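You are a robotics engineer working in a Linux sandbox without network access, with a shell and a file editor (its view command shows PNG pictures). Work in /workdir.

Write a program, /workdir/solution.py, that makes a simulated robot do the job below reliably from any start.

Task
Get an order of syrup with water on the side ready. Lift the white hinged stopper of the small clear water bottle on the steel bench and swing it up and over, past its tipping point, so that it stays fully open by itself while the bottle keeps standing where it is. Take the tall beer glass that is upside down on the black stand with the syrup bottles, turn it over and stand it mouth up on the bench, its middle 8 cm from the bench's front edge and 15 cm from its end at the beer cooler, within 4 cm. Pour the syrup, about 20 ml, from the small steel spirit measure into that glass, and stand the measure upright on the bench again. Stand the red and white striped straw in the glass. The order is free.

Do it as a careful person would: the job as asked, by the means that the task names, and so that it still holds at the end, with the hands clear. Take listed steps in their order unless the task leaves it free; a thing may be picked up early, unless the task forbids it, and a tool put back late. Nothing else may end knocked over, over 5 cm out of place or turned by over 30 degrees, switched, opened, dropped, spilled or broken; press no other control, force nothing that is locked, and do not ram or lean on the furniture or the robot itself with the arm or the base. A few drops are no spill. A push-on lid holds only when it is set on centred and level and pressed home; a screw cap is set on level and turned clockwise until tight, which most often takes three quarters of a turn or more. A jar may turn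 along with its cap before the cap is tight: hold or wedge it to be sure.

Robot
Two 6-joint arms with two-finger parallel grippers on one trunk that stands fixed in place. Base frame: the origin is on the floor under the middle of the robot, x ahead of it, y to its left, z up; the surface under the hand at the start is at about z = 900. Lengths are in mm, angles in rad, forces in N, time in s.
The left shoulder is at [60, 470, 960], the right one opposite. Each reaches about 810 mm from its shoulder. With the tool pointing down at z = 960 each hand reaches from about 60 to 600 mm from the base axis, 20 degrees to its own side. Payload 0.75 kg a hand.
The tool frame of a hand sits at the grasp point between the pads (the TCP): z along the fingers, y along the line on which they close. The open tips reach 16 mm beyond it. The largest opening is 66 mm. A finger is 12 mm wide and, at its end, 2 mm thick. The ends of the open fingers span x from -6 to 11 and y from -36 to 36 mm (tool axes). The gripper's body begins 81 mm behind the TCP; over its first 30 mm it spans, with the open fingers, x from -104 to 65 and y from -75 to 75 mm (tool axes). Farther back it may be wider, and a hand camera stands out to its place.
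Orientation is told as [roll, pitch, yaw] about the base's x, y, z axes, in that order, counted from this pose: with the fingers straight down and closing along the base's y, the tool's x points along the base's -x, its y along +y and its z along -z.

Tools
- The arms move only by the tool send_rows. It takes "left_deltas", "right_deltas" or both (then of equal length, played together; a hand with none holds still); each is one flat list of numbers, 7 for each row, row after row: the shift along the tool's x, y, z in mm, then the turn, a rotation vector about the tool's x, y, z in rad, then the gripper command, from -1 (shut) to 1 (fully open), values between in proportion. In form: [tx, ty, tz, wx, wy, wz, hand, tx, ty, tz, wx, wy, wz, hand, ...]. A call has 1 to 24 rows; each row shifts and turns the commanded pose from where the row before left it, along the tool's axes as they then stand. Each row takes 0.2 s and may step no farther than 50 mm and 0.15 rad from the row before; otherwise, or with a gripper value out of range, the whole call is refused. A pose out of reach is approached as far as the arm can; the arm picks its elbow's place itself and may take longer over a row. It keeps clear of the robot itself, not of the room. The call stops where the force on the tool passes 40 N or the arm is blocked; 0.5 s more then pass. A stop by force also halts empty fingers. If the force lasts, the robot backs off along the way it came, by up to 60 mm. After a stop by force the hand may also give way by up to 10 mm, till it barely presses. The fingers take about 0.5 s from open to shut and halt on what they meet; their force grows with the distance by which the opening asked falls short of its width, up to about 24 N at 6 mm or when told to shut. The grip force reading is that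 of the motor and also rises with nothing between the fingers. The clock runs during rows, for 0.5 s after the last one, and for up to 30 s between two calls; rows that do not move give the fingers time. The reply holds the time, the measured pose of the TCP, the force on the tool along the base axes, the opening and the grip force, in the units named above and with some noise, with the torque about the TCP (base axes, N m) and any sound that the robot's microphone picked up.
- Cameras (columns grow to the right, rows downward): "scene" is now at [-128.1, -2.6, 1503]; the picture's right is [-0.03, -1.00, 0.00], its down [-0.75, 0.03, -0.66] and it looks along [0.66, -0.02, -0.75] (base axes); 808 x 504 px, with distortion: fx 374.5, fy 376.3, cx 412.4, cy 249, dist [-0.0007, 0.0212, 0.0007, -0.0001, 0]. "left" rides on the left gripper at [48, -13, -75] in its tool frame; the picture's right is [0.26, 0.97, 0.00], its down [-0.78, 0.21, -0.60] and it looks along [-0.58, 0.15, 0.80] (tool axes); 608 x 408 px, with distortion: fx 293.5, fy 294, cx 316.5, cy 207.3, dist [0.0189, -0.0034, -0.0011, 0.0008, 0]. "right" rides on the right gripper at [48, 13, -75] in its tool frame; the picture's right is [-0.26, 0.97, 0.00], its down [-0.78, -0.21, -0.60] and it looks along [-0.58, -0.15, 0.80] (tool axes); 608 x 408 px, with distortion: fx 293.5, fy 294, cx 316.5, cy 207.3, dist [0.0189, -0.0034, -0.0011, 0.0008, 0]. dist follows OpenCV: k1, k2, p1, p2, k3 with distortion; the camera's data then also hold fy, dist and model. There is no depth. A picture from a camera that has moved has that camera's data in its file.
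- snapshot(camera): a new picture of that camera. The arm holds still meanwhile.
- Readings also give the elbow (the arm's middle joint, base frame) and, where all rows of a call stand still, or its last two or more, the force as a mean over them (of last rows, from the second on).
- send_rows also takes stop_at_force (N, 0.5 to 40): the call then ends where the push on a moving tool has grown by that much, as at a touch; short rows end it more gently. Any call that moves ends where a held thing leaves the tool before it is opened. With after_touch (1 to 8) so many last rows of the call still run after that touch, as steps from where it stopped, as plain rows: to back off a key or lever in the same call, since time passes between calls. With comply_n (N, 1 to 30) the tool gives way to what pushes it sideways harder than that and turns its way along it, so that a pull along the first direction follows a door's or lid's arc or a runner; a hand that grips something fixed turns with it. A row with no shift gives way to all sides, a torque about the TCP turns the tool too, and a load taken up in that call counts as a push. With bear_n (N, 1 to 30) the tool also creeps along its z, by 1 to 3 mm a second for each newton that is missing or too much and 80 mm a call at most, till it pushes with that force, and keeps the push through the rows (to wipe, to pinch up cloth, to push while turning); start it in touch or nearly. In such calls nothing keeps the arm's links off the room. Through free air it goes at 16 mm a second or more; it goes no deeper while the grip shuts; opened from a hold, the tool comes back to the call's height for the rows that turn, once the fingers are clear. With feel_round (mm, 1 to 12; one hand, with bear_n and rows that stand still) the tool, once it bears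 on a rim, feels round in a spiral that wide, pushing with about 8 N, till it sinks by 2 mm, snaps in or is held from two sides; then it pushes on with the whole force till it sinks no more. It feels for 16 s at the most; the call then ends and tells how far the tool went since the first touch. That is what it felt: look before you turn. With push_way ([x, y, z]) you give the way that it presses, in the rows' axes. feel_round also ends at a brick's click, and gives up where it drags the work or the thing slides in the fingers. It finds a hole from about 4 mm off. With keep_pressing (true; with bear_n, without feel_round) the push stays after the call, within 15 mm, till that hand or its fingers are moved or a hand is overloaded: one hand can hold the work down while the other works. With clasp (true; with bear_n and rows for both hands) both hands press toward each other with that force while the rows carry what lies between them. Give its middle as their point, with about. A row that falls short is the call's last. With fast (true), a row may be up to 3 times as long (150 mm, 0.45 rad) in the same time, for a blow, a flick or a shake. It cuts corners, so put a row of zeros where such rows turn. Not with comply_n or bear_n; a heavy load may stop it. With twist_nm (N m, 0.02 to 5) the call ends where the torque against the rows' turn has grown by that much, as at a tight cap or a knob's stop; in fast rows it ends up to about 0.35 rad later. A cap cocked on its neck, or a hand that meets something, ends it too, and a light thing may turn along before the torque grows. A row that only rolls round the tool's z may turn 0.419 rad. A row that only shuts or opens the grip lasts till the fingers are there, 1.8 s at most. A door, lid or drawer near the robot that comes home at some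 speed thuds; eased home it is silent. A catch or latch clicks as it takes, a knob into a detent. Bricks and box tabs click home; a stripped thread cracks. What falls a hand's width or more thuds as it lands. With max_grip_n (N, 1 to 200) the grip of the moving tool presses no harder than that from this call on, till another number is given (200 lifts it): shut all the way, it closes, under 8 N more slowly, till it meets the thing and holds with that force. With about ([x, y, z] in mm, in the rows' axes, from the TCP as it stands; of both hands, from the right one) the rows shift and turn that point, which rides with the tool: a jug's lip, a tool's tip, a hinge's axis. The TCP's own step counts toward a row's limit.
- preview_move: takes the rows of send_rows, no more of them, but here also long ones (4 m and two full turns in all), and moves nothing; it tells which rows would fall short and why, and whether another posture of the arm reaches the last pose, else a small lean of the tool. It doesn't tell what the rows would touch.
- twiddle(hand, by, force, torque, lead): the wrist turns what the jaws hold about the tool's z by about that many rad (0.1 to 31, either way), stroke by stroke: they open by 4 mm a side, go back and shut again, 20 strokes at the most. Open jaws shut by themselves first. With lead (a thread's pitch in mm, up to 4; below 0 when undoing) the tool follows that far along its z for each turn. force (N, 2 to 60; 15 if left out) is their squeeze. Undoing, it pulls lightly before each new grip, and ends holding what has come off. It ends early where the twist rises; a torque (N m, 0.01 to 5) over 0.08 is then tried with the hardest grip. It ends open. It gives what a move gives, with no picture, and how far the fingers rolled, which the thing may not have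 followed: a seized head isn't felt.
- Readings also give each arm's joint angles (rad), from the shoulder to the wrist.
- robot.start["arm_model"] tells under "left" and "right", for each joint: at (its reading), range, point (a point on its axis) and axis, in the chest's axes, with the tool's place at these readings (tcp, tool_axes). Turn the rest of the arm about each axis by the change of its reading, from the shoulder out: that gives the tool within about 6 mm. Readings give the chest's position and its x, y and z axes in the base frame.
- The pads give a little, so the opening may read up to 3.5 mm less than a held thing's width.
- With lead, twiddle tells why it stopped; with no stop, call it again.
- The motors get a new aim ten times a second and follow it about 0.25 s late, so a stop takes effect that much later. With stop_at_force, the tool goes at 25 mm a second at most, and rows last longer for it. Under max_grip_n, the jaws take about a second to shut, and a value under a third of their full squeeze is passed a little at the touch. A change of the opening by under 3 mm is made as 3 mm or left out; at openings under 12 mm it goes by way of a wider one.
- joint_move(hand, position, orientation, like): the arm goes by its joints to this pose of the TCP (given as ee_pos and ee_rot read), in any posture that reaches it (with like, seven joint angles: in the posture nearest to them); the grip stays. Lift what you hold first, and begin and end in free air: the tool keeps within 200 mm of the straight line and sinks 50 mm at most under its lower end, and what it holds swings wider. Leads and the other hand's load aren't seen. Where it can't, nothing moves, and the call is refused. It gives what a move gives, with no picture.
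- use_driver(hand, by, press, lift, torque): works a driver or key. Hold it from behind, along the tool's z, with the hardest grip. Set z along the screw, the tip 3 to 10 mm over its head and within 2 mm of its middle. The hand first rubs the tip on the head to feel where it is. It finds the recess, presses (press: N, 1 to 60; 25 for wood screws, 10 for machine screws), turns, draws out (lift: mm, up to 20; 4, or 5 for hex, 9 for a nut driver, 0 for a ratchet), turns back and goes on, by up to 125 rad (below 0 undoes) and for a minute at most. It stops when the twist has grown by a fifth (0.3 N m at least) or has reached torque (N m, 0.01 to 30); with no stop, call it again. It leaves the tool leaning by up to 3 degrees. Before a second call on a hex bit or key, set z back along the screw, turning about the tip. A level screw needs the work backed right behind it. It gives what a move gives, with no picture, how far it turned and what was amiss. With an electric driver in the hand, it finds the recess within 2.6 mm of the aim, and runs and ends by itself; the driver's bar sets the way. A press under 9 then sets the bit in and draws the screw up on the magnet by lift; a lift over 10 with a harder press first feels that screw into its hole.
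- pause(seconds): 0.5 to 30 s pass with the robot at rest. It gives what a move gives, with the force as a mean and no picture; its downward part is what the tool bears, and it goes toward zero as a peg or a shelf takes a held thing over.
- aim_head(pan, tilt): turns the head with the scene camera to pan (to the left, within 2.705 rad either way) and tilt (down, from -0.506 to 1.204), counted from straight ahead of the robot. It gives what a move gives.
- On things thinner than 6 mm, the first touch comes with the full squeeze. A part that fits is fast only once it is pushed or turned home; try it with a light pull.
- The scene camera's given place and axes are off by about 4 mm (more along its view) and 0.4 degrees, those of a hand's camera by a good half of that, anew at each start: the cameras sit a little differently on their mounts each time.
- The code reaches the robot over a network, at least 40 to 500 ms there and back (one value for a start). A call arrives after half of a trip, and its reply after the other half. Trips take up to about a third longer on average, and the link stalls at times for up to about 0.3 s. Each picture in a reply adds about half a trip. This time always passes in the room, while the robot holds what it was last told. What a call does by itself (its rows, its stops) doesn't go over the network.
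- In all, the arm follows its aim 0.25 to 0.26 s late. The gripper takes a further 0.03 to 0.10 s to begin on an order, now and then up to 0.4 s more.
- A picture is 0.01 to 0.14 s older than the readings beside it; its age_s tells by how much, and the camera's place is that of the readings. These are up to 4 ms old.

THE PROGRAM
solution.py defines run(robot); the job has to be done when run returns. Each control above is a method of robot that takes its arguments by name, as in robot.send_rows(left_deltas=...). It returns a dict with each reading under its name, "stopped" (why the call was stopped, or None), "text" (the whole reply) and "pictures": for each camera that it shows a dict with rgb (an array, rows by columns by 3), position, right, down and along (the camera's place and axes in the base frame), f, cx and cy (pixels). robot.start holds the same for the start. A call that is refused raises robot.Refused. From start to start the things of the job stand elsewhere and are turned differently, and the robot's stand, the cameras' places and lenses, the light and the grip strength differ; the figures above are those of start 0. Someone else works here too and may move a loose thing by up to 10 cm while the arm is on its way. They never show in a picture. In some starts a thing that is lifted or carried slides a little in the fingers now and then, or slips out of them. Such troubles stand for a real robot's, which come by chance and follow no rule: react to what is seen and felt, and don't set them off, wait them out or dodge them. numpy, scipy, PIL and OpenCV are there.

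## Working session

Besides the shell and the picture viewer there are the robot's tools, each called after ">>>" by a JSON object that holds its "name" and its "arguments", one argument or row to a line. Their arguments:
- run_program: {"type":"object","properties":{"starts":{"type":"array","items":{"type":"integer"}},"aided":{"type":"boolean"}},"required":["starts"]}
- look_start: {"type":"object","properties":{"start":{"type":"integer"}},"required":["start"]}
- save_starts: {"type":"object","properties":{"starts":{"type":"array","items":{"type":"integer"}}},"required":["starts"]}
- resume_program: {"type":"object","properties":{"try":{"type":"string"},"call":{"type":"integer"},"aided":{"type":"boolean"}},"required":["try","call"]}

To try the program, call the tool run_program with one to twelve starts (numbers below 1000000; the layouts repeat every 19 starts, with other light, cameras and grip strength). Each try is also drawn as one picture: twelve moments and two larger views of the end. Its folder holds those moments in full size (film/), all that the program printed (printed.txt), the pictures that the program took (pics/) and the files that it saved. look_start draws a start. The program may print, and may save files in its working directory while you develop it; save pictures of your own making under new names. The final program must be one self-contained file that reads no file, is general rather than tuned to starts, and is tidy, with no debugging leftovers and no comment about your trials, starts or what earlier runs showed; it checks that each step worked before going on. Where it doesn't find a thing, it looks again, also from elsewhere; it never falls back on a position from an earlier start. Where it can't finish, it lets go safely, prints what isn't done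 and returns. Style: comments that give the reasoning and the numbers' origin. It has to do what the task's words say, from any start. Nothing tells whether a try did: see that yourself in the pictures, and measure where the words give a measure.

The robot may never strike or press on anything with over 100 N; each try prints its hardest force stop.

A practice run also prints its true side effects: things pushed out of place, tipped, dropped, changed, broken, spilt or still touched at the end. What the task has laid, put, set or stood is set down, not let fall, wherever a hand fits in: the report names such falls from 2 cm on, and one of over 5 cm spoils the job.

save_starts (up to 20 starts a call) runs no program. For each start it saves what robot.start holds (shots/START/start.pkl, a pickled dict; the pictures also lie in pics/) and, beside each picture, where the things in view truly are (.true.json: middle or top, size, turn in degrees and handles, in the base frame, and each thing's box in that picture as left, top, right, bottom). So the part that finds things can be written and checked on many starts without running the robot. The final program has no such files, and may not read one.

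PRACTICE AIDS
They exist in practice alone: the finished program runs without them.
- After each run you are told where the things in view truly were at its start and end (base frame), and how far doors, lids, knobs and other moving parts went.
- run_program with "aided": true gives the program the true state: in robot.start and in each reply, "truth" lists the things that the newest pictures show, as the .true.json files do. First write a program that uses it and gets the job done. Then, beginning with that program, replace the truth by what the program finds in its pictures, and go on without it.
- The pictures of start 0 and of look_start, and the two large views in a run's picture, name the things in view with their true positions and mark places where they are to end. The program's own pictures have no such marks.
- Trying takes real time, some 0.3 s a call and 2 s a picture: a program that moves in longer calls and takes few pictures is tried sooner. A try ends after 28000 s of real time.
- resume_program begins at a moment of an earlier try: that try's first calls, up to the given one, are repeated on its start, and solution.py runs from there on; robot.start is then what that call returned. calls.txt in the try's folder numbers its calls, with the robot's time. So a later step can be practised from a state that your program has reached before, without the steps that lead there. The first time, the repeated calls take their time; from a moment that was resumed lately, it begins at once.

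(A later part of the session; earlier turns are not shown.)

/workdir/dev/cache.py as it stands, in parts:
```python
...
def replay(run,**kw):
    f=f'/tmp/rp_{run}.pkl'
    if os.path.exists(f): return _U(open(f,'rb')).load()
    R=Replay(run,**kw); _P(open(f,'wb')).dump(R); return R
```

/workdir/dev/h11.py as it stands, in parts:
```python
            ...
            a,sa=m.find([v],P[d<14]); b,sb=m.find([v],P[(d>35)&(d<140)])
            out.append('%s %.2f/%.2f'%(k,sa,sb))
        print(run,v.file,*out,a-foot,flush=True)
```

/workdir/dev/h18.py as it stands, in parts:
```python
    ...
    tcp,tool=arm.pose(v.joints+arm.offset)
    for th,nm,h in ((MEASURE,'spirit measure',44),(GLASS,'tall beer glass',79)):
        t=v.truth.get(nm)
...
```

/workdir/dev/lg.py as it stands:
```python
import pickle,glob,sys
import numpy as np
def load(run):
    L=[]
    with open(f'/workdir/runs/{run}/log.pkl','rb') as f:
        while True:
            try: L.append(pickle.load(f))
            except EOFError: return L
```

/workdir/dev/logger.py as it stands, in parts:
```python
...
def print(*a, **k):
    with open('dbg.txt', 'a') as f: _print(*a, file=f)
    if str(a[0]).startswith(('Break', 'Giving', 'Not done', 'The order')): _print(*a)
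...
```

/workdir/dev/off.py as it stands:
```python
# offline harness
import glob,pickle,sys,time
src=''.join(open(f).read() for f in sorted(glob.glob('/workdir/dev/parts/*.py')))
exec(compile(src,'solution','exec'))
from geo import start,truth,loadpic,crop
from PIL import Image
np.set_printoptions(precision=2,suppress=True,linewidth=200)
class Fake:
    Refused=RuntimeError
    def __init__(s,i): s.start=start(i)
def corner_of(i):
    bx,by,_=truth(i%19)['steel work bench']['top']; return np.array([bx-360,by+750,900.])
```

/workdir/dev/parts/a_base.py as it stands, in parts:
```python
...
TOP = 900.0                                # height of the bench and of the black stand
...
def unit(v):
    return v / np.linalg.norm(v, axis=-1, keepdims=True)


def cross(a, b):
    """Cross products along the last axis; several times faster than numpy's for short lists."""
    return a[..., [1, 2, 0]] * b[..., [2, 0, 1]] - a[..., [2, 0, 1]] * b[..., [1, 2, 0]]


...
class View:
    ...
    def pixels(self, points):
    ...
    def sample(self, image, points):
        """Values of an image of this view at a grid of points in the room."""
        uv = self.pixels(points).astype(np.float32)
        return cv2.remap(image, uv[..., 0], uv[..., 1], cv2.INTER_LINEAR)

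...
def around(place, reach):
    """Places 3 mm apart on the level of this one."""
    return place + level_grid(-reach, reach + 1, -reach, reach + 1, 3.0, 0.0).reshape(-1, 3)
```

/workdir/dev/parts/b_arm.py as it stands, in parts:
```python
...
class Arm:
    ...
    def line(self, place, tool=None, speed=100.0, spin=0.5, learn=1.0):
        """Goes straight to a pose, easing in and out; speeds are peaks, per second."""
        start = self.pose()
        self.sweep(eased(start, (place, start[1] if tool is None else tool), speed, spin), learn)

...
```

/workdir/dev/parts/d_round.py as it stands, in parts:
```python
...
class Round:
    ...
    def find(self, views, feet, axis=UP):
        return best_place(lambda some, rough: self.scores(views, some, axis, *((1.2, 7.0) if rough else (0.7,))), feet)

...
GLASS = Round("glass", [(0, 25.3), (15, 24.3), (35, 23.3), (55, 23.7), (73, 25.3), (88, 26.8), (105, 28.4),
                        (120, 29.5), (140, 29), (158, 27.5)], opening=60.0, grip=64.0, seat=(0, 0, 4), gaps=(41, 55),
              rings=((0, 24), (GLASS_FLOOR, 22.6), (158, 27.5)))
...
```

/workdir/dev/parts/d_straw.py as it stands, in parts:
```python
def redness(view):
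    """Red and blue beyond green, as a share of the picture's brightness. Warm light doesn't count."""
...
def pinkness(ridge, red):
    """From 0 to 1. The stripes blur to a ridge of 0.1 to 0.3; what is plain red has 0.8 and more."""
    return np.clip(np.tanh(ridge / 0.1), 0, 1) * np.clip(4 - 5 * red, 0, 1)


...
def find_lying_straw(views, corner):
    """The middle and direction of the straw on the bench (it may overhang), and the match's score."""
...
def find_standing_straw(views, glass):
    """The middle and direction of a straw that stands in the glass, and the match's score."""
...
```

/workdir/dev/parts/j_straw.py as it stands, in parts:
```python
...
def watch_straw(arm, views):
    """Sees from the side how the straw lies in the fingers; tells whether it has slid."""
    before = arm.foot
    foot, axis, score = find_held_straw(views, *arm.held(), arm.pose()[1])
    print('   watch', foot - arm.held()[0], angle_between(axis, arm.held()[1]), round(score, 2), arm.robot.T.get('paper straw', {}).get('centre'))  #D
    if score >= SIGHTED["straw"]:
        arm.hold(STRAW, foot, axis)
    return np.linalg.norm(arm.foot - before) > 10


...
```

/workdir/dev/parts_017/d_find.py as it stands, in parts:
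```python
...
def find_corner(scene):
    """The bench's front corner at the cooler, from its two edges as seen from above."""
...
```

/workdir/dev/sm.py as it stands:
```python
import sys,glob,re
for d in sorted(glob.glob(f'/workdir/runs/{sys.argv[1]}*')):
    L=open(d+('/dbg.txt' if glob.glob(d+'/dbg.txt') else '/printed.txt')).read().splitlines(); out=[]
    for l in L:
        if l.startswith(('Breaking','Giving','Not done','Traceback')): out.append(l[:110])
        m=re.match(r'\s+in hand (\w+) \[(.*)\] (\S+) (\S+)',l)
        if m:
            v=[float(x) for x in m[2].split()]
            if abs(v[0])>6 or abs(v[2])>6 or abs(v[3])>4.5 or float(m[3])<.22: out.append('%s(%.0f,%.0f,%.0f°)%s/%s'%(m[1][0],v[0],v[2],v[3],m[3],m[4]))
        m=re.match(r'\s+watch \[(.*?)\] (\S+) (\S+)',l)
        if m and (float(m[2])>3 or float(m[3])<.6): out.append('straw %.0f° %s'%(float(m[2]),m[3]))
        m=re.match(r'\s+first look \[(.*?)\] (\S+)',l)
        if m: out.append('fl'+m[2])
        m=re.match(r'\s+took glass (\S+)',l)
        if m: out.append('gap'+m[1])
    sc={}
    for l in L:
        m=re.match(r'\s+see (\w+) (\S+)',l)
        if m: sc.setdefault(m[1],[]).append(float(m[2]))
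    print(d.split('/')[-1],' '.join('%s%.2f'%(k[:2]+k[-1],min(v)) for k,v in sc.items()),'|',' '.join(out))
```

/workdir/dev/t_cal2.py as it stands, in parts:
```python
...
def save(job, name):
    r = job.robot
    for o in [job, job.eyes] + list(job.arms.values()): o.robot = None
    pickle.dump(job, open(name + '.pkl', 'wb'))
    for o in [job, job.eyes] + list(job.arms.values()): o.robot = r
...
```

```bash
cd /workdir/dev; python3 sm.py 022; for s in 119 121; do echo == $s; grep -v "match\|travel" ../runs/022_start$s/dbg.txt | tail -42 | cut -c1-260; done
```

```text
022_start114 str0.56 mee0.49 stw0.80 gls0.43 | fl0.58 gap49.7
022_start115 str0.68 mee0.42 stw0.74 gls0.38 | fl0.57 gap48.4 g(-7,4,-1°)0.48/0.42
022_start116 str0.68 mee0.46 stw0.60 gls0.36 | fl0.54 gap48.6 g(-7,8,0°)0.53/0.3
022_start117 str0.68 mee0.45 stw0.72 gls0.39 | fl0.53 gap48.6 Breaking off stand_straw: the fingers shut to 0.0 mm, so not on the straw.
022_start118 str0.72 mee0.53 stw0.69 gls0.42 | fl0.57 gap49.6 g(-6,2,-1°)0.36/0.3
022_start119 str0.55 mee0.45 stw0.36 gls0.44 | fl0.57 gap49.3 Not done: the straw stands in the glass.
022_start120 str0.63 mee0.48 stw0.89 gls0.37 | fl0.48 gap49.0 m(-0,2,5°)0.23/0.21 straw 11° 0.85
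022_start121 str0.61 mee0.54 stw0.37 gls0.43 | fl0.57 gap48.4 Breaking off stand_straw: the fingers shut to 0.0 mm, so not on the straw. Not done: the straw stands in the glass.
022_start122 str0.68 mee0.45 stw0.64 gls0.37 | fl0.54 gap49.5
022_start123 str0.66 mee0.50 stw0.70 gls0.41 | fl0.52 gap48.8 m(2,-1,6°)0.3/0.12 Breaking off stand_straw: the fingers shut to 0.0 mm, so not on the straw. Breaking off stand_straw: the right arm has no way to [ 447. -197.  912.].
022_start124 str0.66 mee0.52 stw0.60 gls0.43 | fl0.54 gap49.3 g(8,3,-1°)0.43/0.22 m(4,-1,5°)0.28/0.0
022_start125 str0.64 mee0.46 stw0.76 gls0.37 | fl0.59 gap48.9 g(-9,3,2°)0.49/0.48 g(8,-4,-0°)0.48/0.45
== 119
   plan pour merit 13.7
   pour -90 -45
   check glass [-1.9 -0.8  0. ] 0.41 0.41
      in hand measure [-0.03  0.13  0.2  -0.32] 0.36 0.35
      in hand measure [ 0.12 -0.48 -0.05 -0.24] 0.4 0.35
      in hand measure [0.07 0.04 0.13 0.41] 0.35 0.33
   plan stand the measure on the bench merit 23.1
   stand at [185.5 -85.6   0. ] -90.15370541171548
      in hand measure [ 0.19 -0.26 -0.11  0.12] 0.42 0.39
   touch 0.0 1.01 [ 0.36 -0.49  1.01] [1.2, 0.1, 4.9]
   touch 4.0 3.78 [ 1.42 -0.1  -0.22] [0.7, -0.6, 6.9]
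      in hand measure [ 0.04 -0.38  0.13  0.21] 0.39 0.35
   down True [187.39 -85.29  -0.33] 0.27236030713743686
   see stopper 0.57
   see measure 0.45
   see glass 0.5
   see straw 0.43
   state 128.0 [ 448.7  -19.6 1109. ] [-1.   -0.07  0.  ] [450.6 204.4 900. ] [343.8 139.5 900. ] True None False True {'straw'}
   shade 1.03 standing straw 0.07
   plan look at [394. 160. 960.] merit 29.3
   see stopper 0.58
   see measure 0.49
   see glass 0.51
   see straw 0.37
   state 128.0 [ 448.7  -19.6 1109. ] [-1.   -0.07  0.  ] [450.2 204.4 900. ] [343.8 139.1 900. ] True None False True {'straw'}
   shade 1.03 standing straw 0.06
   plan look at [ 374. -110.  940.] merit 29.6
   see stopper 0.6
   see measure 0.49
   see glass 0.51
   see straw 0.45
   state 124.0 [ 447.2  -18.1 1109. ] [-1.   -0.07  0.  ] [450.6 204.  900. ] [343.8 139.1 900. ] True None False True {'straw'}
   shade 1.03 standing straw 0.05
   plan look at [484.  70. 960.] merit 29.3
   see stopper 0.6
   see measure 0.5
   see glass 0.51
   see straw 0.43
   state 124.0 [ 447.2  -18.1 1109. ] [-1.   -0.07  0.  ] [450.6 204.  900. ] [343.8 139.1 900. ] True None False True {'straw'}
   shade 1.03 standing straw 0.05
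saved at call 215
Not done: the straw stands in the glass.
== 121
   see measure 0.56
   see glass 0.5
   see straw 0.52
   state 126.0 [ 453.6   37.6 1109. ] [-1.   -0.07  0.  ] [365.1 104.  900. ] [341.9 191.  900. ] True (array([428.77, -87.23, 903.  ]), array([0.97, 0.23, 0.  ])) False True set()
   shade 1.00 standing straw 0.05
saved at call 143
STEP stand_straw 324.8
   plan take the straw merit 27.0
   straw plan right [-0.97 -0.23 -0.  ] 15
   straw again [-0.68 -0.47  0.  ] [0.97 0.23 0.  ] 0.78
   touch 0.0 1.24 [0.73 0.1  1.24] [-0.1, 0.9, 9.5]
   touch 4.0 4.52 [0.25 0.86 0.52] [2.2, 4.2, 17.1]
Breaking off stand_straw: the fingers shut to 0.0 mm, so not on the straw.
   see stopper 0.61
   see measure 0.57
   see glass 0.5
   see straw 0.42
   state 126.0 [ 453.6   36.1 1109. ] [-1.   -0.07  0.  ] [365.1 104.4 900. ] [341.9 191.  900. ] True None False True {'straw'}
   shade 1.01 standing straw 0.05
   plan look at [394. 213. 960.] merit 29.2
   see stopper 0.61
   see measure 0.54
   see glass 0.5
   see straw 0.37
   state 126.0 [ 453.6   36.1 1109. ] [-1.   -0.07  0.  ] [365.5 104.4 900. ] [341.9 191.4 900. ] True None False True {'straw'}
   shade 1.00 standing straw 0.04
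   plan look at [374. -57. 940.] merit 29.5
   see stopper 0.62
   see measure 0.54
   see glass 0.5
   see straw 0.45
   state 124.0 [ 452.1   37.6 1109. ] [-1.   -0.07  0.  ] [365.5 104.4 900. ] [341.9 191.4 900. ] True None False True {'straw'}
   shade 1.00 standing straw 0.04
   plan look at [484. 123. 960.] merit 29.2
   see stopper 0.63
   see measure 0.54
   see glass 0.5
   see straw 0.41
   state 124.0 [ 452.1   37.6 1109. ] [-1.   -0.07  0.  ] [365.5 104.4 900. ] [341.9 191.4 900. ] True None False True {'straw'}
   shade 1.00 standing straw 0.04
saved at call 174
Not done: the straw stands in the glass.
```

```bash
cd /workdir/dev; for s in 117 123; do echo == $s; grep -v "match\|travel" ../runs/022_start$s/dbg.txt | sed -n '/STEP stand_straw/,$p' | cut -c1-260; done
```

```text
== 117
STEP stand_straw 335.1
   plan take the straw merit 27.0
   straw plan right [-0.99  0.13  0.  ] 15
   straw again [ 1.18 -0.21  0.  ] [-0.99  0.13  0.  ] 0.79
   touch 0.0 1.84 [0.19 1.49 1.84] [6.1, 13.1, 12.1]
   touch 4.0 5.86 [0.28 1.67 1.86] [4.1, 8.7, 15.4]
Breaking off stand_straw: the fingers shut to 0.0 mm, so not on the straw.
   see stopper 0.68
   see measure 0.46
   see glass 0.48
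   see straw 0.72
   state 126.0 [ 504.3   29.4 1109. ] [-1.   -0.03  0.  ] [542.2 255.1 900. ] [395.6 185.4 900. ] True (array([ 434.24, -116.43,  903.  ]), array([-0.99,  0.17,  0.  ])) False True set()
   shade 0.99 standing straw 0.05
saved at call 165
STEP stand_straw 375.7
   plan take the straw merit 27.0
   straw plan right [-0.99  0.17  0.  ] 15
   straw again [1.68 0.03 0.  ] [-0.99  0.17  0.  ] 0.79
   touch 0.0 1.53 [0.36 0.74 1.53] [2.1, 6.0, 7.7]
   touch 4.0 5.8 [0.6  0.35 1.8 ] [3.2, 7.3, 14.9]
   plan put the straw in merit 23.2
   plan look at [ 396.  185. 1090.] merit 29.3
   watch [-0.25 -0.3  -5.04] 0.7084011381347217 0.93 [365.0, 164.0, 1180.0]
   check glass [1.1 0.  0. ] 0.48 0.48
   watch [-0.1  -0.11  2.01] 0.11037495916616337 0.86 [391.0, 190.0, 1017.0]
   see stopper 0.69
   see measure 0.45
   see glass 0.46
   state 126.0 [ 504.3   29.4 1109. ] [-1.   -0.03  0.  ] [541.9 255.1 900. ] [395.6 184.6 900. ] True None True True set()
   shade 1.02 standing straw 0.87
saved at call 202
The order is ready.
== 123
STEP stand_straw 372.6
   plan take the straw merit 27.0
   straw plan right [-0.77 -0.64 -0.  ] 15
   straw again [1.79 1.73 0.  ] [0.78 0.63 0.  ] 0.96
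   touch 0.0 3.33 [ 0.88 -0.54  3.33] [-0.1, 2.3, 19.5]
Breaking off stand_straw: the fingers shut to 0.0 mm, so not on the straw.
   see stopper 0.66
   see measure 0.51
   see glass 0.5
   see straw 0.72
   state 126.0 [ 485.3  -21.6 1109. ] [-1.   -0.03  0.  ] [490.6 205.2 900. ] [382.6 141.1 900. ] True (array([ 391.16, -253.36,  903.  ]), array([0.71, 0.7 , 0.  ])) False True set()
   shade 1.00 standing straw 0.05
saved at call 193
STEP stand_straw 405.6
   plan take the straw merit 27.0
   straw plan right [0.71 0.7  0.  ] 15
   straw again [0.03 0.6  0.  ] [0.71 0.7  0.  ] 0.9
   touch 0.0 1.23 [-0.79  0.01  1.23] [2.6, 2.1, 7.7]
Breaking off stand_straw: the right arm has no way to [ 447. -197.  912.].
   see stopper 0.67
   see measure 0.5
   see glass 0.5
   see straw 0.71
   state 126.0 [ 486.8  -21.6 1109. ] [-1.   -0.03  0.  ] [490.6 205.2 900. ] [383.  141.5 900. ] True (array([ 391.19, -253.  ,  903.  ]), array([0.71, 0.7 , 0.  ])) False True set()
   shade 1.00 standing straw 0.05
saved at call 214
STEP stand_straw 446.7
   plan take the straw merit 27.0
   straw plan right [0.71 0.7  0.  ] 15
   straw again [0.12 0.07 0.  ] [0.71 0.7  0.  ] 0.91
   touch 0.0 2.69 [-0.58 -0.23  2.69] [2.1, 3.6, 5.9]
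   touch 4.0 4.95 [ 0.43 -0.66  0.95] [12.3, 8.5, 14.2]
   plan put the straw in merit 24.5
   plan look at [ 383.  142. 1090.] merit 29.6
   watch [-0.22 -0.14 -3.26] 0.317553850691082 0.92 [364.0, 116.0, 1187.0]
   check glass [0.8 0.  0. ] 0.47 0.47
   watch [0.67 0.51 1.17] 0.04389363805746553 0.81 [394.0, 141.0, 1014.0]
   see stopper 0.68
   see measure 0.5
   see glass 0.49
   state 126.0 [ 486.8  -21.6 1109. ] [-1.   -0.03  0.  ] [490.6 205.6 900. ] [382.2 141.1 900. ] True None True True set()
   shade 1.05 standing straw 0.85
saved at call 251
The order is ready.
```

```bash
cd /workdir/dev; cat mont.py; ls ../runs/022_start119/pics | tail -14; ls ../runs/022_start121/pics | tail -14; cat cache.py; cat rp.py
```

```text
import sys,glob,os
from PIL import Image, ImageDraw
import numpy as np
def mont(files,out,cols=3,w=608,gamma=0.7):
    ims=[]
    for f in files:
        im=Image.open(f).convert('RGB'); im=im.resize((w,int(im.size[1]*w/im.size[0])),Image.LANCZOS)
        im=Image.fromarray((255*(np.array(im)/255.)**gamma).astype(np.uint8)); ImageDraw.Draw(im).text((4,4),os.path.basename(f),fill=(255,255,0)); ims.append(im)
    h=max(i.size[1] for i in ims); W=Image.new('RGB',(cols*w,h*((len(ims)+cols-1)//cols)))
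    for n,im in enumerate(ims): W.paste(im,((n%cols)*w,(n//cols)*h))
    W.save(out)
if __name__=='__main__':
    run,pat=sys.argv[1:3]; cols=int(sys.argv[3]) if len(sys.argv)>3 else 3; w=int(sys.argv[4]) if len(sys.argv)>4 else 608
    fs=[]
    for p in pat.split(','): fs+=sorted(glob.glob(f'/workdir/runs/{run}*/pics/{p}.png'))
    print([os.path.basename(f) for f in fs]); mont(fs,'/workdir/pics/a.png',cols,w)
232_left.json
232_left.png
239_scene.json
239_scene.png
240_left.json
240_left.png
241_right.json
241_right.png
243_left.json
243_left.png
246_right.json
246_right.png
250_left.json
250_left.png
174_right.json
174_right.png
192_scene.json
192_scene.png
193_left.json
193_left.png
194_right.json
194_right.png
196_left.json
196_left.png
199_right.json
199_right.png
203_left.json
203_left.png
# caches replays: views with calibrated cameras
from rp import *
import rp
class _P(pickle.Pickler):
    def persistent_id(s,o):
        if isinstance(o,Rob): return 'rob'
        if isinstance(o,type) and o.__name__ in ('View','Arm','Calibration','Eyes','Room','Replay') : return o.__name__
class _U(pickle.Unpickler):
    def persistent_load(s,n): return Rob() if n=='rob' else globals()[n]
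def replay(run,**kw):
    f=f'/tmp/rp_{run}.pkl'
    if os.path.exists(f): return _U(open(f,'rb')).load()
    R=Replay(run,**kw); _P(open(f,'wb')).dump(R); return R
# offline replay of a logged run: rebuilds arms, eyes, views
from off import *
import lg, os
class Rob:
    Refused=RuntimeError
class Replay:
    def __init__(s,run,calibrate=True,base=None):
        s.run=os.path.basename(sorted(glob.glob(f'/workdir/runs/{run}*'))[-1]); s.L=L=lg.load(s.run)
        files=sorted(glob.glob(f'/workdir/runs/{s.run}/pics/*.png'))
        s.files=files
        rob=Rob(); rob.start=dict(L[0]['r'])
        if base is None:
            for c in rob.start['pictures']: rob.start['pictures'][c]['rgb']=np.array(Image.open(f'/workdir/runs/{s.run}/pics/000_{c}.png').convert('RGB'))
            s.arms={k:Arm(rob,k) for k in('left','right')}; s.eyes=Eyes(rob,s.arms)
        else:
            s.arms=base.arms; s.eyes=base.eyes; s.eyes.robot=rob
        shots=[f for f in files if not os.path.basename(f).startswith('000')]
        n=sum(e['name']=='snapshot' for e in L); shots=shots[len(shots)-n:]
        s.views=[]; k=0; s.truth={}
        for e in L:
            r=e['r']
            if 'left_joint angles' in r:
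                for a in s.arms.values():
                    old=a.reading; a.read(r); a.wrench=np.r_[r[a.side+'_force'],r[a.side+'_torque']]
                    a.dirn=np.where(np.abs(a.reading-old)>0.005,np.sign(a.reading-old),getattr(a,'dirn',np.zeros(6)))
            for t in r.get('truth',[]): s.truth[t['name']]=t
            if e['name']=='snapshot':
                c=e['kw']['camera']; p=dict(r['pictures'][c]); p['rgb']=np.array(Image.open(shots[k]).convert('RGB'))
                rob.snapshot=lambda camera,p=p:{'pictures':{camera:p}}
                v=s.eyes.take(c); v.file=os.path.basename(shots[k]); v.tag=e['tag']; v.wrench=getattr(s.arms.get(c),'wrench',None); v.dirn=getattr(s.arms.get(c),'dirn',None); v.truth=dict(s.truth); v.gap=s.arms[c].gap if c!='scene' else None; k+=1; s.views.append(v)
                if calibrate and c=='scene' and s.eyes.calibration is None:
                    s.eyes.calibration=Calibration(s.arms,v,find_corner(v))
                elif calibrate and c!='scene' and s.eyes.calibration and e['tag'] in('','cal'): s.eyes.calibration.add(v)
        s.cal=s.eyes.calibration
        if s.cal:
            for v in s.views: s.cal.correct(v)
def report(cal):
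    for view,rays,sr,w in cal.matches:
        cal.correct(view); t=at_height(cal.scene.place,sr@cal.scene.axes.T,TOP)
        m=cal._misses(view.place,view.axes,rays,t,w)
        fit=least_squares(lambda v:cal._misses(view.place+v[3:],turn(v[:3])@view.axes,rays,t,w).ravel(),np.zeros(6),x_scale=[.01]*3+[3]*3)
        print(getattr(view,'file',''),len(rays),'rms %.2f free %.2f'%(np.sqrt((m**2).mean()),np.sqrt((fit.fun**2).mean())),'dpos',fit.x[3:],'drot',np.degrees(fit.x[:3]),view.joints)
def show(cal):
    v=cal.values*np.r_[1,1,1,57.3,57.3,57.3,np.tile([57.3]*6+[1]*3+[57.3]*6+[1]*3+[57.3]*3,2)]; print(v[:6]); print(v[6:27]); print(v[27:])
if __name__=='__main__':
    R=Replay(sys.argv[1]); report(R.cal); show(R.cal)
```

```bash
cd /workdir/dev; python3 mont.py 022_start119 '239*,240*,241*,243*,246*,250*' 3 608
```

```text
['239_scene.png', '240_left.png', '241_right.png', '243_left.png', '246_right.png', '250_left.png']
```

View /workdir/pics/a.png

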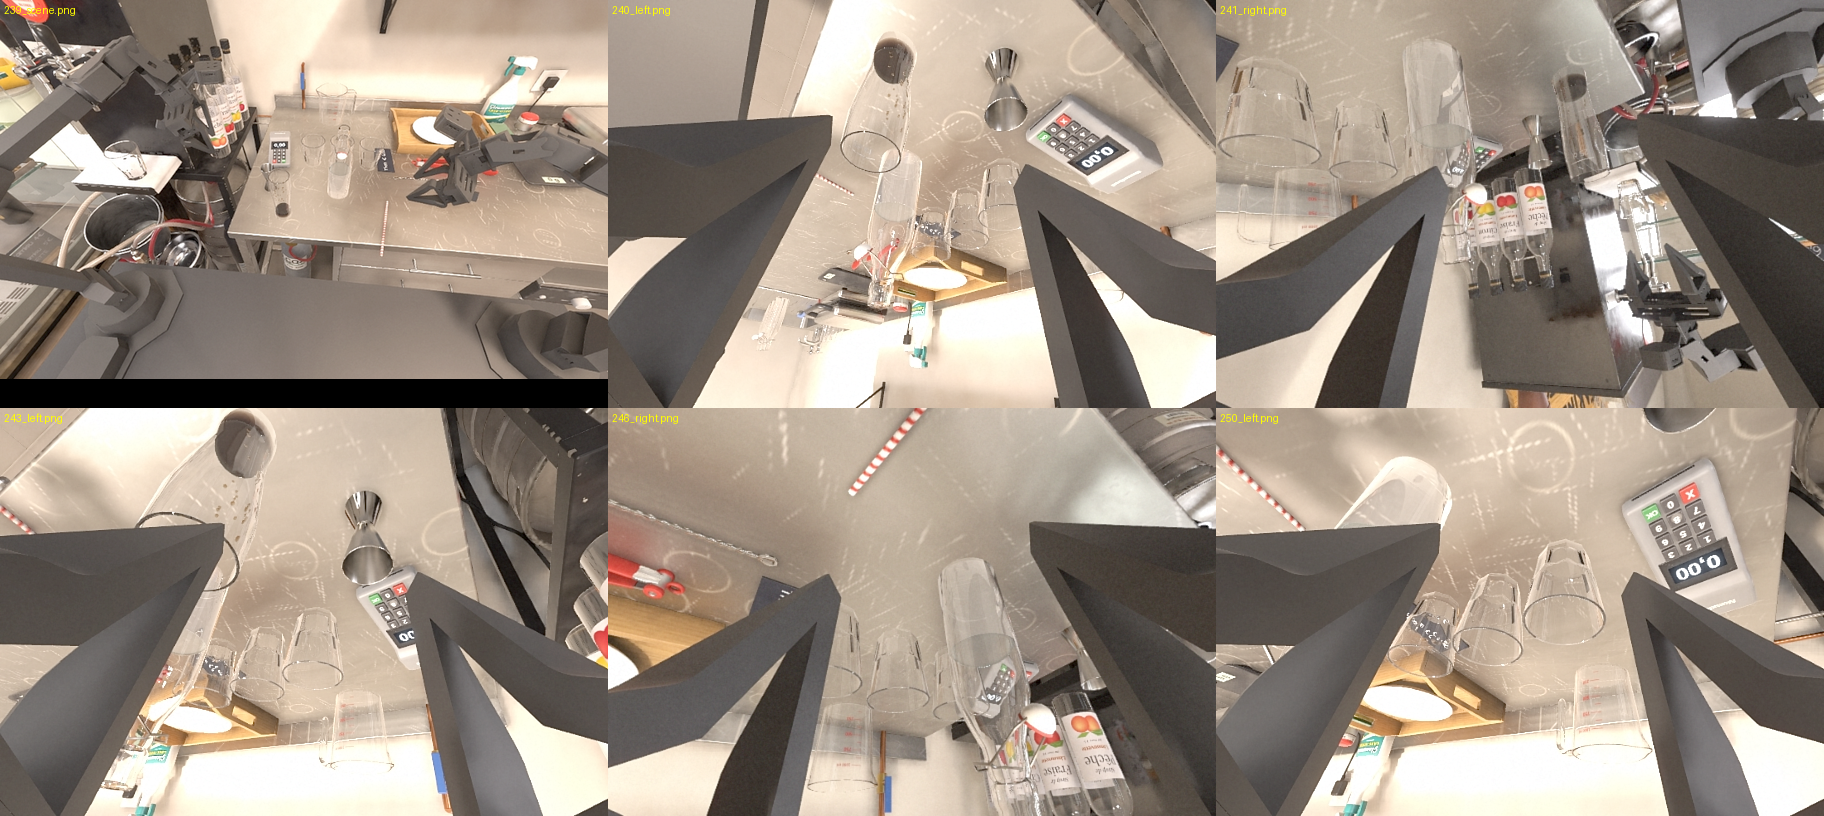

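```bash
cd /workdir/dev; cat off.py | head -20; ls /tmp/rp_* 2>/dev/null | head -40; ls ../runs | tail -34 | tr '\n' ' '; cat > mk.py <<'E'
from cache import *
import io,contextlib
for run in sys.argv[1:]:
    with contextlib.redirect_stdout(io.StringIO()): replay(run)
    print(run,flush=True)
E
rm -f /tmp/rp_*; (python3 mk.py $(ls ../runs | grep '^022') > /tmp/mk1.txt 2>&1 &) ; time python3 mk.py $(ls ../runs | grep '^020') > /tmp/mk2.txt 2>&1; sleep 30; cat /tmp/mk1.txt /tmp/mk2.txt | tr '\n' ' '; du -sh /tmp/rp_* | tail -2
```

```text
# offline harness
import glob,pickle,sys,time
src=''.join(open(f).read() for f in sorted(glob.glob('/workdir/dev/parts/*.py')))
exec(compile(src,'solution','exec'))
from geo import start,truth,loadpic,crop
from PIL import Image
np.set_printoptions(precision=2,suppress=True,linewidth=200)
class Fake:
    Refused=RuntimeError
    def __init__(s,i): s.start=start(i)
def corner_of(i):
    bx,by,_=truth(i%19)['steel work bench']['top']; return np.array([bx-360,by+750,900.])
/tmp/rp_016_start11.pkl
/tmp/rp_016_start3.pkl
/tmp/rp_017_start0.pkl
/tmp/rp_017_start18.pkl
/tmp/rp_017_start3.pkl
/tmp/rp_017_start9.pkl
/tmp/rp_019_start0.pkl
/tmp/rp_019_start104.pkl
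/tmp/rp_019_start105.pkl
/tmp/rp_019_start106.pkl
/tmp/rp_020_start114.pkl
017_start3 017_start9 018_start0 019_start0 019_start100 019_start101 019_start102 019_start103 019_start104 019_start105 019_start106 020_start0 020_start100 020_start107 020_start108 020_start109 020_start110 020_start111 020_start112 020_start113 020_start114 021_start114 022_start114 022_start115 022_start116 022_start117 022_start118 022_start119 022_start120 022_start121 022_start122 022_start123 022_start124 022_start125 022_start114 022_start115 022_start116 022_start117 022_start118 022_start119 022_start120 022_start121 022_start122 022_start123 022_start124 022_start125 020_start0 020_start100 020_start107 020_start108 020_start109 020_start110 020_start111 020_start112 020_start113 020_start114 123M	/tmp/rp_022_start124.pkl
116M	/tmp/rp_022_start125.pkl
real	3m13.762s
user	3m9.660s
sys	0m2.084s
```

```bash
cd /workdir/dev; df -h /tmp | tail -1; cat > s1.py <<'E'
from cache import *
import cache, rp, off
def pink_along(views, middles, ways):
    points = middles[:, None] + np.arange(-97.5, 98, 3)[:, None] * ways[:, None]
    P,S=[],[]
    for view in views:
        aside = unit(cross(middles - view.place, ways))[:, None]
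        red = [uniform_filter1d(view.sample(redness(view), points + k * aside), 3) for k in (-8, -2, 0, 2, 8)]
        seen, middle = view.sample(view.free, points), sum(red[1:4]) / 3
        P.append(pinkness(middle - np.maximum(red[0], red[4]), middle) * seen); S.append(seen)
    return np.array(P),np.array(S,float)
def v_old(views,m,w):
    P,S=pink_along(views,m,w); return P.mean(2).sum(0)/(0.3+0.7*S.mean(2)).sum(0)
def v_mean(views,m,w):
    P,S=pink_along(views,m,w); n=S.sum(0)
    return (P.sum(0)/np.maximum(n,1)).mean(1)/(0.3+0.7*(n>0).mean(1))
def v_mix(views,m,w):
    P,S=pink_along(views,m,w); n=S.sum(0)
    return ((P.sum(0)/np.maximum(n,1)+P.max(0))/2).mean(1)/(0.3+0.7*(n>0).mean(1))
def v_max(views,m,w):
    P,S=pink_along(views,m,w); n=S.sum(0)
    return (P.max(0)).mean(1)/(0.3+0.7*(n>0).mean(1))
def groups(R):
    G=[]
    for v in R.views:
        if v.tag=='inspect':
            if v.name=='scene': G.append([v])
            else: G[-1].append(v)
    return G
if __name__=='__main__':
  for run in sys.argv[1:]:
    R=replay(run); corner=find_corner(R.cal.scene); G=groups(R); out=[]
    for g in [G[0],G[-2],G[-1]]:
        T=g[2].truth; c=np.array(T['paper straw']['centre']); gl=np.array(T['tall beer glass']['centre'],float); inside=c[2]>950
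        up=gl[1]<corner[1]
        if up: gl=GLASS.find(g,around(np.r_[gl[:2],TOP],15))[0]
        s='in ' if inside else 'ly '
        for f in (v_old,v_mean,v_mix,v_max):
            off.straw_scores=f
            m,w,sc=find_lying_straw(g[:3],corner)
            st=find_standing_straw(g[:3],gl)[2] if up else 0
            s+=' %.2f/%.2f'%(sc,st)+('' if inside else '(%.0f)'%np.linalg.norm(m-c))
        out.append(s)
    print(run[2:],' | '.join(out),flush=True)
E
(python3 s1.py $(ls ../runs | grep '^022') > /tmp/a1.txt 2>&1 &) ; python3 s1.py $(ls ../runs | grep '^020') > /tmp/a2.txt 2>&1; sleep 25; cat /tmp/a1.txt /tmp/a2.txt
```

```text
/dev/vda        252G   34G   48G  42% /
2_start114 ly  0.85/0.00(3) 0.85/0.00(3) 0.92/0.00(3) 0.99/0.00(2) | ly  0.83/0.06(3) 0.83/0.06(3) 0.91/0.11(3) 0.99/0.15(2) | in  0.37/0.80 0.42/0.80 0.66/0.85 0.80/0.95
2_start115 ly  0.74/0.00(7) 0.88/0.00(7) 0.91/0.00(7) 0.95/0.00(7) | ly  0.76/0.06(6) 0.89/0.06(5) 0.92/0.10(6) 0.96/0.14(7) | in  0.36/0.85 0.38/0.86 0.68/0.90 0.97/0.97
2_start116 ly  0.60/0.00(5) 0.96/0.00(5) 0.96/0.00(5) 0.96/0.00(5) | ly  0.60/0.06(5) 0.97/0.06(5) 0.97/0.11(5) 0.97/0.15(5) | in  0.31/0.78 0.32/0.80 0.60/0.86 0.88/0.91
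2_start117 ly  0.75/0.00(7) 0.88/0.00(7) 0.92/0.00(7) 0.96/0.00(8) | ly  0.72/0.06(3) 0.91/0.06(4) 0.92/0.10(4) 0.94/0.15(6) | in  0.34/0.87 0.42/0.87 0.66/0.90 0.96/0.95
2_start118 ly  0.69/0.00(5) 0.94/0.00(6) 0.94/0.00(6) 0.94/0.00(5) | ly  0.70/0.06(6) 0.94/0.06(6) 0.94/0.12(6) 0.95/0.17(5) | in  0.37/0.86 0.41/0.86 0.69/0.90 0.98/0.98
2_start119 ly  0.44/0.00(4) 0.63/0.00(4) 0.65/0.00(4) 0.67/0.00(3) | ly  0.44/0.06(3) 0.63/0.06(4) 0.66/0.11(3) 0.69/0.17(3) | ly  0.43/0.07(4) 0.62/0.07(4) 0.64/0.12(4) 0.66/0.17(4)
2_start120 ly  0.92/0.00(13) 0.94/0.00(13) 0.96/0.00(13) 0.97/0.00(12) | ly  0.89/0.06(13) 0.91/0.06(13) 0.94/0.12(13) 0.98/0.18(10) | in  0.40/0.80 0.45/0.80 0.68/0.85 0.91/0.94
2_start121 ly  0.52/0.00(10) 0.58/0.00(11) 0.73/0.00(10) 0.87/0.00(11) | ly  0.52/0.05(11) 0.59/0.05(10) 0.74/0.10(11) 0.88/0.14(11) | ly  0.43/0.04(9) 0.55/0.04(9) 0.61/0.08(9) 0.68/0.12(9)
2_start122 ly  0.68/0.00(11) 0.93/0.00(8) 0.93/0.00(9) 0.94/0.00(10) | ly  0.66/0.06(9) 0.91/0.06(8) 0.92/0.11(9) 0.94/0.17(11) | in  0.34/0.83 0.35/0.83 0.67/0.87 0.95/0.96
2_start123 ly  0.70/0.00(7) 0.94/0.00(7) 0.95/0.00(7) 0.96/0.00(7) | ly  0.71/0.05(7) 0.93/0.05(7) 0.93/0.11(7) 0.94/0.16(7) | in  0.34/0.85 0.37/0.85 0.65/0.88 0.93/0.93
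2_start124 ly  0.60/0.00(2) 0.96/0.00(2) 0.96/0.00(2) 0.96/0.00(2) | ly  0.60/0.06(2) 0.95/0.06(2) 0.95/0.10(2) 0.95/0.16(2) | in  0.33/0.81 0.36/0.81 0.62/0.83 0.88/0.88
2_start125 ly  0.77/0.00(5) 0.91/0.00(4) 0.93/0.00(4) 0.94/0.00(4) | ly  0.78/0.05(4) 0.91/0.05(4) 0.93/0.09(4) 0.94/0.13(4) | in  0.33/0.81 0.35/0.81 0.63/0.85 0.91/0.92
0_start0 ly  0.97/0.00(2) 0.97/0.00(2) 0.98/0.00(2) 0.99/0.00(1) | ly  0.90/0.06(1) 0.91/0.06(2) 0.95/0.12(2) 0.99/0.17(2) | in  0.33/0.88 0.35/0.88 0.65/0.90 0.92/0.94
0_start100 ly  0.69/0.00(4) 0.96/0.00(3) 0.96/0.00(4) 0.97/0.00(4) | ly  0.71/0.06(4) 0.96/0.06(3) 0.96/0.11(4) 0.97/0.16(4) | in  0.35/0.86 0.37/0.86 0.66/0.90 0.96/0.98
0_start107 ly  0.74/0.00(5) 0.94/0.00(4) 0.94/0.00(4) 0.95/0.00(4) | ly  0.68/0.08(3) 0.88/0.08(3) 0.91/0.14(4) 0.95/0.21(4) | in  0.36/0.85 0.41/0.85 0.66/0.87 0.92/0.94
0_start108 ly  0.84/0.00(5) 0.94/0.00(5) 0.95/0.00(5) 0.96/0.00(5) | ly  0.75/0.10(5) 0.87/0.10(5) 0.91/0.15(5) 0.96/0.18(5) | in  0.34/0.82 0.36/0.82 0.59/0.85 0.88/0.90
0_start109 ly  0.68/0.00(5) 0.93/0.00(5) 0.94/0.00(6) 0.94/0.00(6) | ly  0.68/0.05(5) 0.93/0.05(6) 0.94/0.08(6) 0.94/0.12(7) | in  0.39/0.86 0.35/0.86 0.63/0.88 0.93/0.94
0_start110 ly  0.79/0.00(2) 0.97/0.00(2) 0.97/0.00(1) 0.98/0.00(1) | ly  0.78/0.07(0) 0.97/0.07(2) 0.97/0.12(1) 0.98/0.18(1) | in  0.38/0.86 0.44/0.86 0.69/0.87 0.94/0.95
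0_start111 ly  0.58/0.00(2) 0.93/0.00(2) 0.93/0.00(2) 0.93/0.00(2) | ly  0.58/0.07(2) 0.93/0.07(2) 0.93/0.12(2) 0.93/0.18(2) | in  0.34/0.83 0.36/0.83 0.65/0.87 0.94/0.95
0_start112 ly  0.69/0.00(2) 0.93/0.00(3) 0.94/0.00(2) 0.96/0.00(1) | ly  0.69/0.08(2) 0.94/0.08(2) 0.95/0.14(2) 0.96/0.20(1) | in  0.28/0.77 0.31/0.79 0.55/0.82 0.79/0.86
0_start113 ly  0.70/0.00(3) 0.95/0.00(3) 0.96/0.00(4) 0.97/0.00(5) | ly  0.69/0.06(3) 0.95/0.06(3) 0.96/0.12(3) 0.97/0.17(5) | in  0.33/0.85 0.33/0.85 0.64/0.88 0.96/0.95
0_start114 ly  0.87/0.00(3) 0.87/0.00(3) 0.93/0.00(3) 0.99/0.00(2) | ly  0.79/0.05(3) 0.79/0.05(3) 0.89/0.10(3) 0.99/0.15(2) | in  0.34/0.82 0.39/0.82 0.62/0.84 0.87/0.89
```

```bash
cd /workdir/dev; cat > s2.py <<'E'
from s1 import *
ims=[]
for run in ('022_start119','022_start121','022_start118'):
    R=replay(run); corner=find_corner(R.cal.scene); G=groups(R); g=G[-1] if run[-3:]!='118' else G[0]
    off.straw_scores=v_mean
    m,w,sc=find_lying_straw(g[:3],corner)
    P,S=pink_along(g,m[None],w[None])
    for v,p,s in zip(g,P,S): print(run,v.file,''.join(str(min(9,int(x*10))) if y else '.' for x,y in zip(p[0],s[0])))
    v=g[0]; u=v.pixels(m).astype(int)
    ims.append(cv2.resize(v.rgb[u[1]-50:u[1]+50,u[0]-40:u[0]+40],None,fx=6,fy=6,interpolation=cv2.INTER_NEAREST))
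    r=np.clip(redness(v)*400+128,0,255).astype(np.uint8)[u[1]-50:u[1]+50,u[0]-40:u[0]+40]
    ims.append(cv2.resize(np.dstack([r]*3),None,fx=6,fy=6,interpolation=cv2.INTER_NEAREST)[:,120:360])
Image.fromarray(np.hstack(ims)).save('/workdir/pics/a.png')
E
python3 s2.py
```

```text
022_start119 239_scene.png 003432234544333445555444566777788888888888899988776664334434544453
022_start119 240_left.png 2467776555666556666666............................................
022_start119 241_right.png ..................................................................
022_start119 243_left.png ..................................................................
022_start119 246_right.png 79999999999999999999999999999.....................................
022_start119 250_left.png ...................9999999999.....................................
022_start121 192_scene.png 777777777677665555544433443333210000000123345554443222233233433345
022_start121 193_left.png .........................67777766677777776666667777677777777777766
022_start121 194_right.png ..................................................................
022_start121 196_left.png ..................................................................
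022_start121 199_right.png .................................999999999999999999999999999999999
022_start121 203_left.png ..................................................................
022_start118 046_scene.png 899999999999999999999999999999999999999999999999999999999999999988
022_start118 047_left.png ...........................................99999999999999999999987
022_start118 048_right.png ..................................................................
```

View /workdir/pics/a.png

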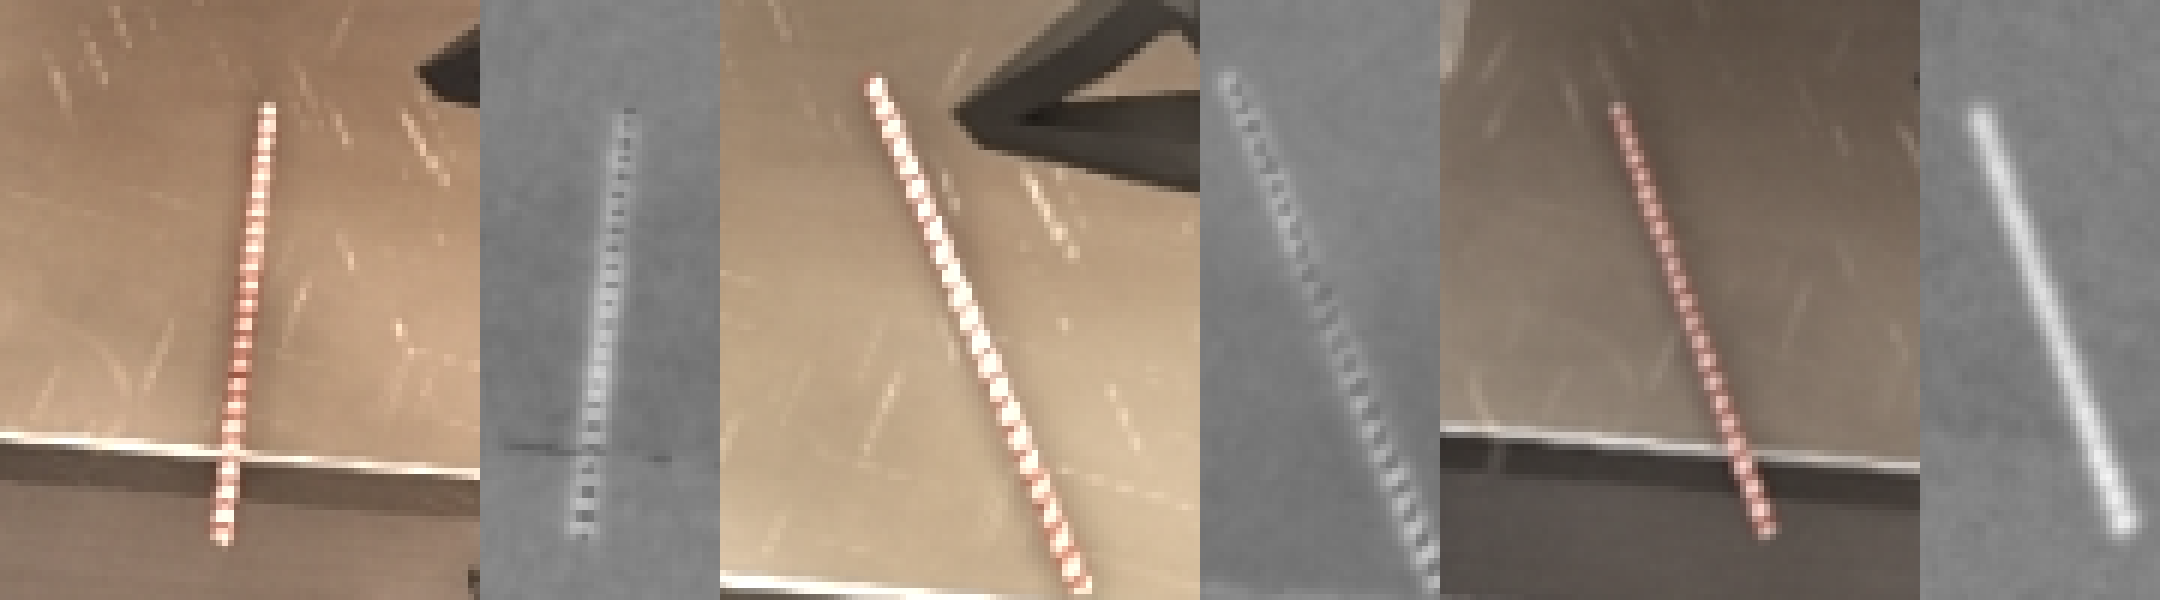

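```bash
cd /workdir/dev; cat > s3.py <<'E'
from s1 import *
import s1
def mk(scale):
    def pinkness(ridge, red): return np.clip(np.tanh(ridge / scale), 0, 1) * np.clip(4 - 5 * red, 0, 1)
    return pinkness
off.straw_scores=v_mean
for run in sys.argv[1:]:
    R=replay(run); corner=find_corner(R.cal.scene); G=groups(R); g=G[-1][:3]; g0=G[0][:3]
    T=g[2].truth; c=np.array(T['paper straw']['centre']); gl=np.array(T['tall beer glass']['centre'],float); inside=c[2]>950
    gl=GLASS.find(g,around(np.r_[gl[:2],TOP],15))[0]
    s=''
    for scale in (0.1,0.06):
        off.pinkness=s1.pinkness=mk(scale)
        m,w,sc=find_lying_straw(g0,corner); so=find_lying_straw(g0[:1],corner)[2]
        st=find_standing_straw(g,gl)[2]; st0=find_standing_straw(G[-2][:3],gl)[2]
        # hide the straw (paint it over) and see what is left
        h=[]
        for v in g0:
            u=copy.copy(v); u.fields=dict(v.fields); r=redness(v).copy()
            mask=np.zeros(r.shape,np.uint8); a,b=v.pixels(np.array([m-105*w,m+105*w])).astype(int)
            if np.all((np.array([m-105*w,m+105*w])-v.place)@v.axes[:,2]>5): cv2.line(mask,tuple(a.tolist()),tuple(b.tolist()),1,17)
            r[mask>0]=0; u.fields['red']=r; h.append(u)
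        mf,wf,fp=find_lying_straw(h,corner)
        s+=' | tp %.2f scene %.2f fp %.2f (%4.0f,%4.0f) standing %.2f fp %.2f'%(sc,so,fp,*(mf-corner)[:2],st,st0)
    print(run[2:],s,flush=True)
E
(python3 s3.py $(ls ../runs | grep '^022') > /tmp/a1.txt 2>&1 &) ; python3 s3.py $(ls ../runs | grep '^020') > /tmp/a2.txt 2>&1; sleep 15; cat /tmp/a1.txt /tmp/a2.txt
```

```text
2_start114  | tp 0.85 scene 0.72 fp 0.18 (  63, -42) standing 0.80 fp 0.06 | tp 0.94 scene 0.85 fp 0.15 ( 275,-145) standing 0.92 fp 0.07
2_start115  | tp 0.88 scene 0.93 fp 0.11 (  14,-274) standing 0.86 fp 0.06 | tp 0.95 scene 0.99 fp 0.14 ( 282,-146) standing 0.94 fp 0.09
2_start116  | tp 0.96 scene 0.96 fp 0.13 (  59, -61) standing 0.80 fp 0.06 | tp 1.00 scene 1.00 fp 0.16 (  59, -61) standing 0.91 fp 0.08
2_start117  | tp 0.88 scene 0.93 fp 0.16 (  10,-280) standing 0.87 fp 0.06 | tp 0.93 scene 0.99 fp 0.18 (  13,-279) standing 0.94 fp 0.07
2_start118  | tp 0.94 scene 0.94 fp 0.18 (  58, -27) standing 0.86 fp 0.06 | tp 0.99 scene 0.99 fp 0.19 (  58, -43) standing 0.94 fp 0.09
2_start119  | tp 0.63 scene 0.60 fp 0.21 (  56, -26) standing 0.07 fp 0.06 | tp 0.80 scene 0.76 fp 0.23 (  56, -25) standing 0.09 fp 0.09
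2_start120  | tp 0.94 scene 0.96 fp 0.13 (  59, -59) standing 0.80 fp 0.07 | tp 0.99 scene 1.00 fp 0.16 (  60, -58) standing 0.91 fp 0.10
2_start121  | tp 0.58 scene 0.45 fp 0.11 (  32,-292) standing 0.05 fp 0.05 | tp 0.72 scene 0.66 fp 0.15 ( 291,-129) standing 0.08 fp 0.08
2_start122  | tp 0.93 scene 0.92 fp 0.15 (   7,-263) standing 0.83 fp 0.06 | tp 0.99 scene 0.99 fp 0.18 (   0,-262) standing 0.93 fp 0.08
2_start123  | tp 0.94 scene 0.96 fp 0.16 (   8,-262) standing 0.85 fp 0.06 | tp 0.99 scene 1.00 fp 0.18 (   8,-260) standing 0.94 fp 0.07
2_start124  | tp 0.96 scene 0.96 fp 0.16 (  55, -50) standing 0.81 fp 0.06 | tp 1.00 scene 1.00 fp 0.18 (  57, -46) standing 0.92 fp 0.10
2_start125  | tp 0.91 scene 0.94 fp 0.19 (   0,-256) standing 0.81 fp 0.05 | tp 0.98 scene 0.99 fp 0.21 (   0,-257) standing 0.91 fp 0.08
0_start0  | tp 0.97 scene 0.95 fp 0.15 (   0,-102) standing 0.88 fp 0.07 | tp 1.00 scene 0.99 fp 0.23 (   0,-102) standing 0.95 fp 0.09
0_start100  | tp 0.96 scene 0.97 fp 0.13 (  49, -63) standing 0.86 fp 0.06 | tp 0.99 scene 1.00 fp 0.16 (  49, -63) standing 0.93 fp 0.08
0_start107  | tp 0.94 scene 0.94 fp 0.14 (  12,-258) standing 0.85 fp 0.08 | tp 0.99 scene 0.99 fp 0.17 (  18,-258) standing 0.94 fp 0.10
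0_start108  | tp 0.94 scene 0.92 fp 0.19 (   4,-252) standing 0.82 fp 0.10 | tp 0.99 scene 0.99 fp 0.22 (   3,-251) standing 0.93 fp 0.15
0_start109  | tp 0.93 scene 0.94 fp 0.10 ( 286,-154) standing 0.86 fp 0.05 | tp 0.99 scene 0.99 fp 0.13 ( 286,-155) standing 0.94 fp 0.08
0_start110  | tp 0.97 scene 0.97 fp 0.17 (  60, -18) standing 0.86 fp 0.07 | tp 1.00 scene 1.00 fp 0.15 ( 286,-132) standing 0.94 fp 0.09
0_start111  | tp 0.93 scene 0.93 fp 0.13 ( 284,-147) standing 0.83 fp 0.07 | tp 0.99 scene 0.99 fp 0.16 ( 284,-147) standing 0.93 fp 0.08
0_start112  | tp 0.93 scene 0.96 fp 0.12 (   0,-268) standing 0.79 fp 0.08 | tp 0.99 scene 1.00 fp 0.14 (   0,-268) standing 0.91 fp 0.11
0_start113  | tp 0.95 scene 0.97 fp 0.20 (   0,-256) standing 0.85 fp 0.06 | tp 0.99 scene 1.00 fp 0.22 (   0,-256) standing 0.93 fp 0.09
0_start114  | tp 0.87 scene 0.70 fp 0.29 ( 303,-720) standing 0.82 fp 0.05 | tp 0.94 scene 0.84 fp 0.21 (  59, -25) standing 0.93 fp 0.07
```

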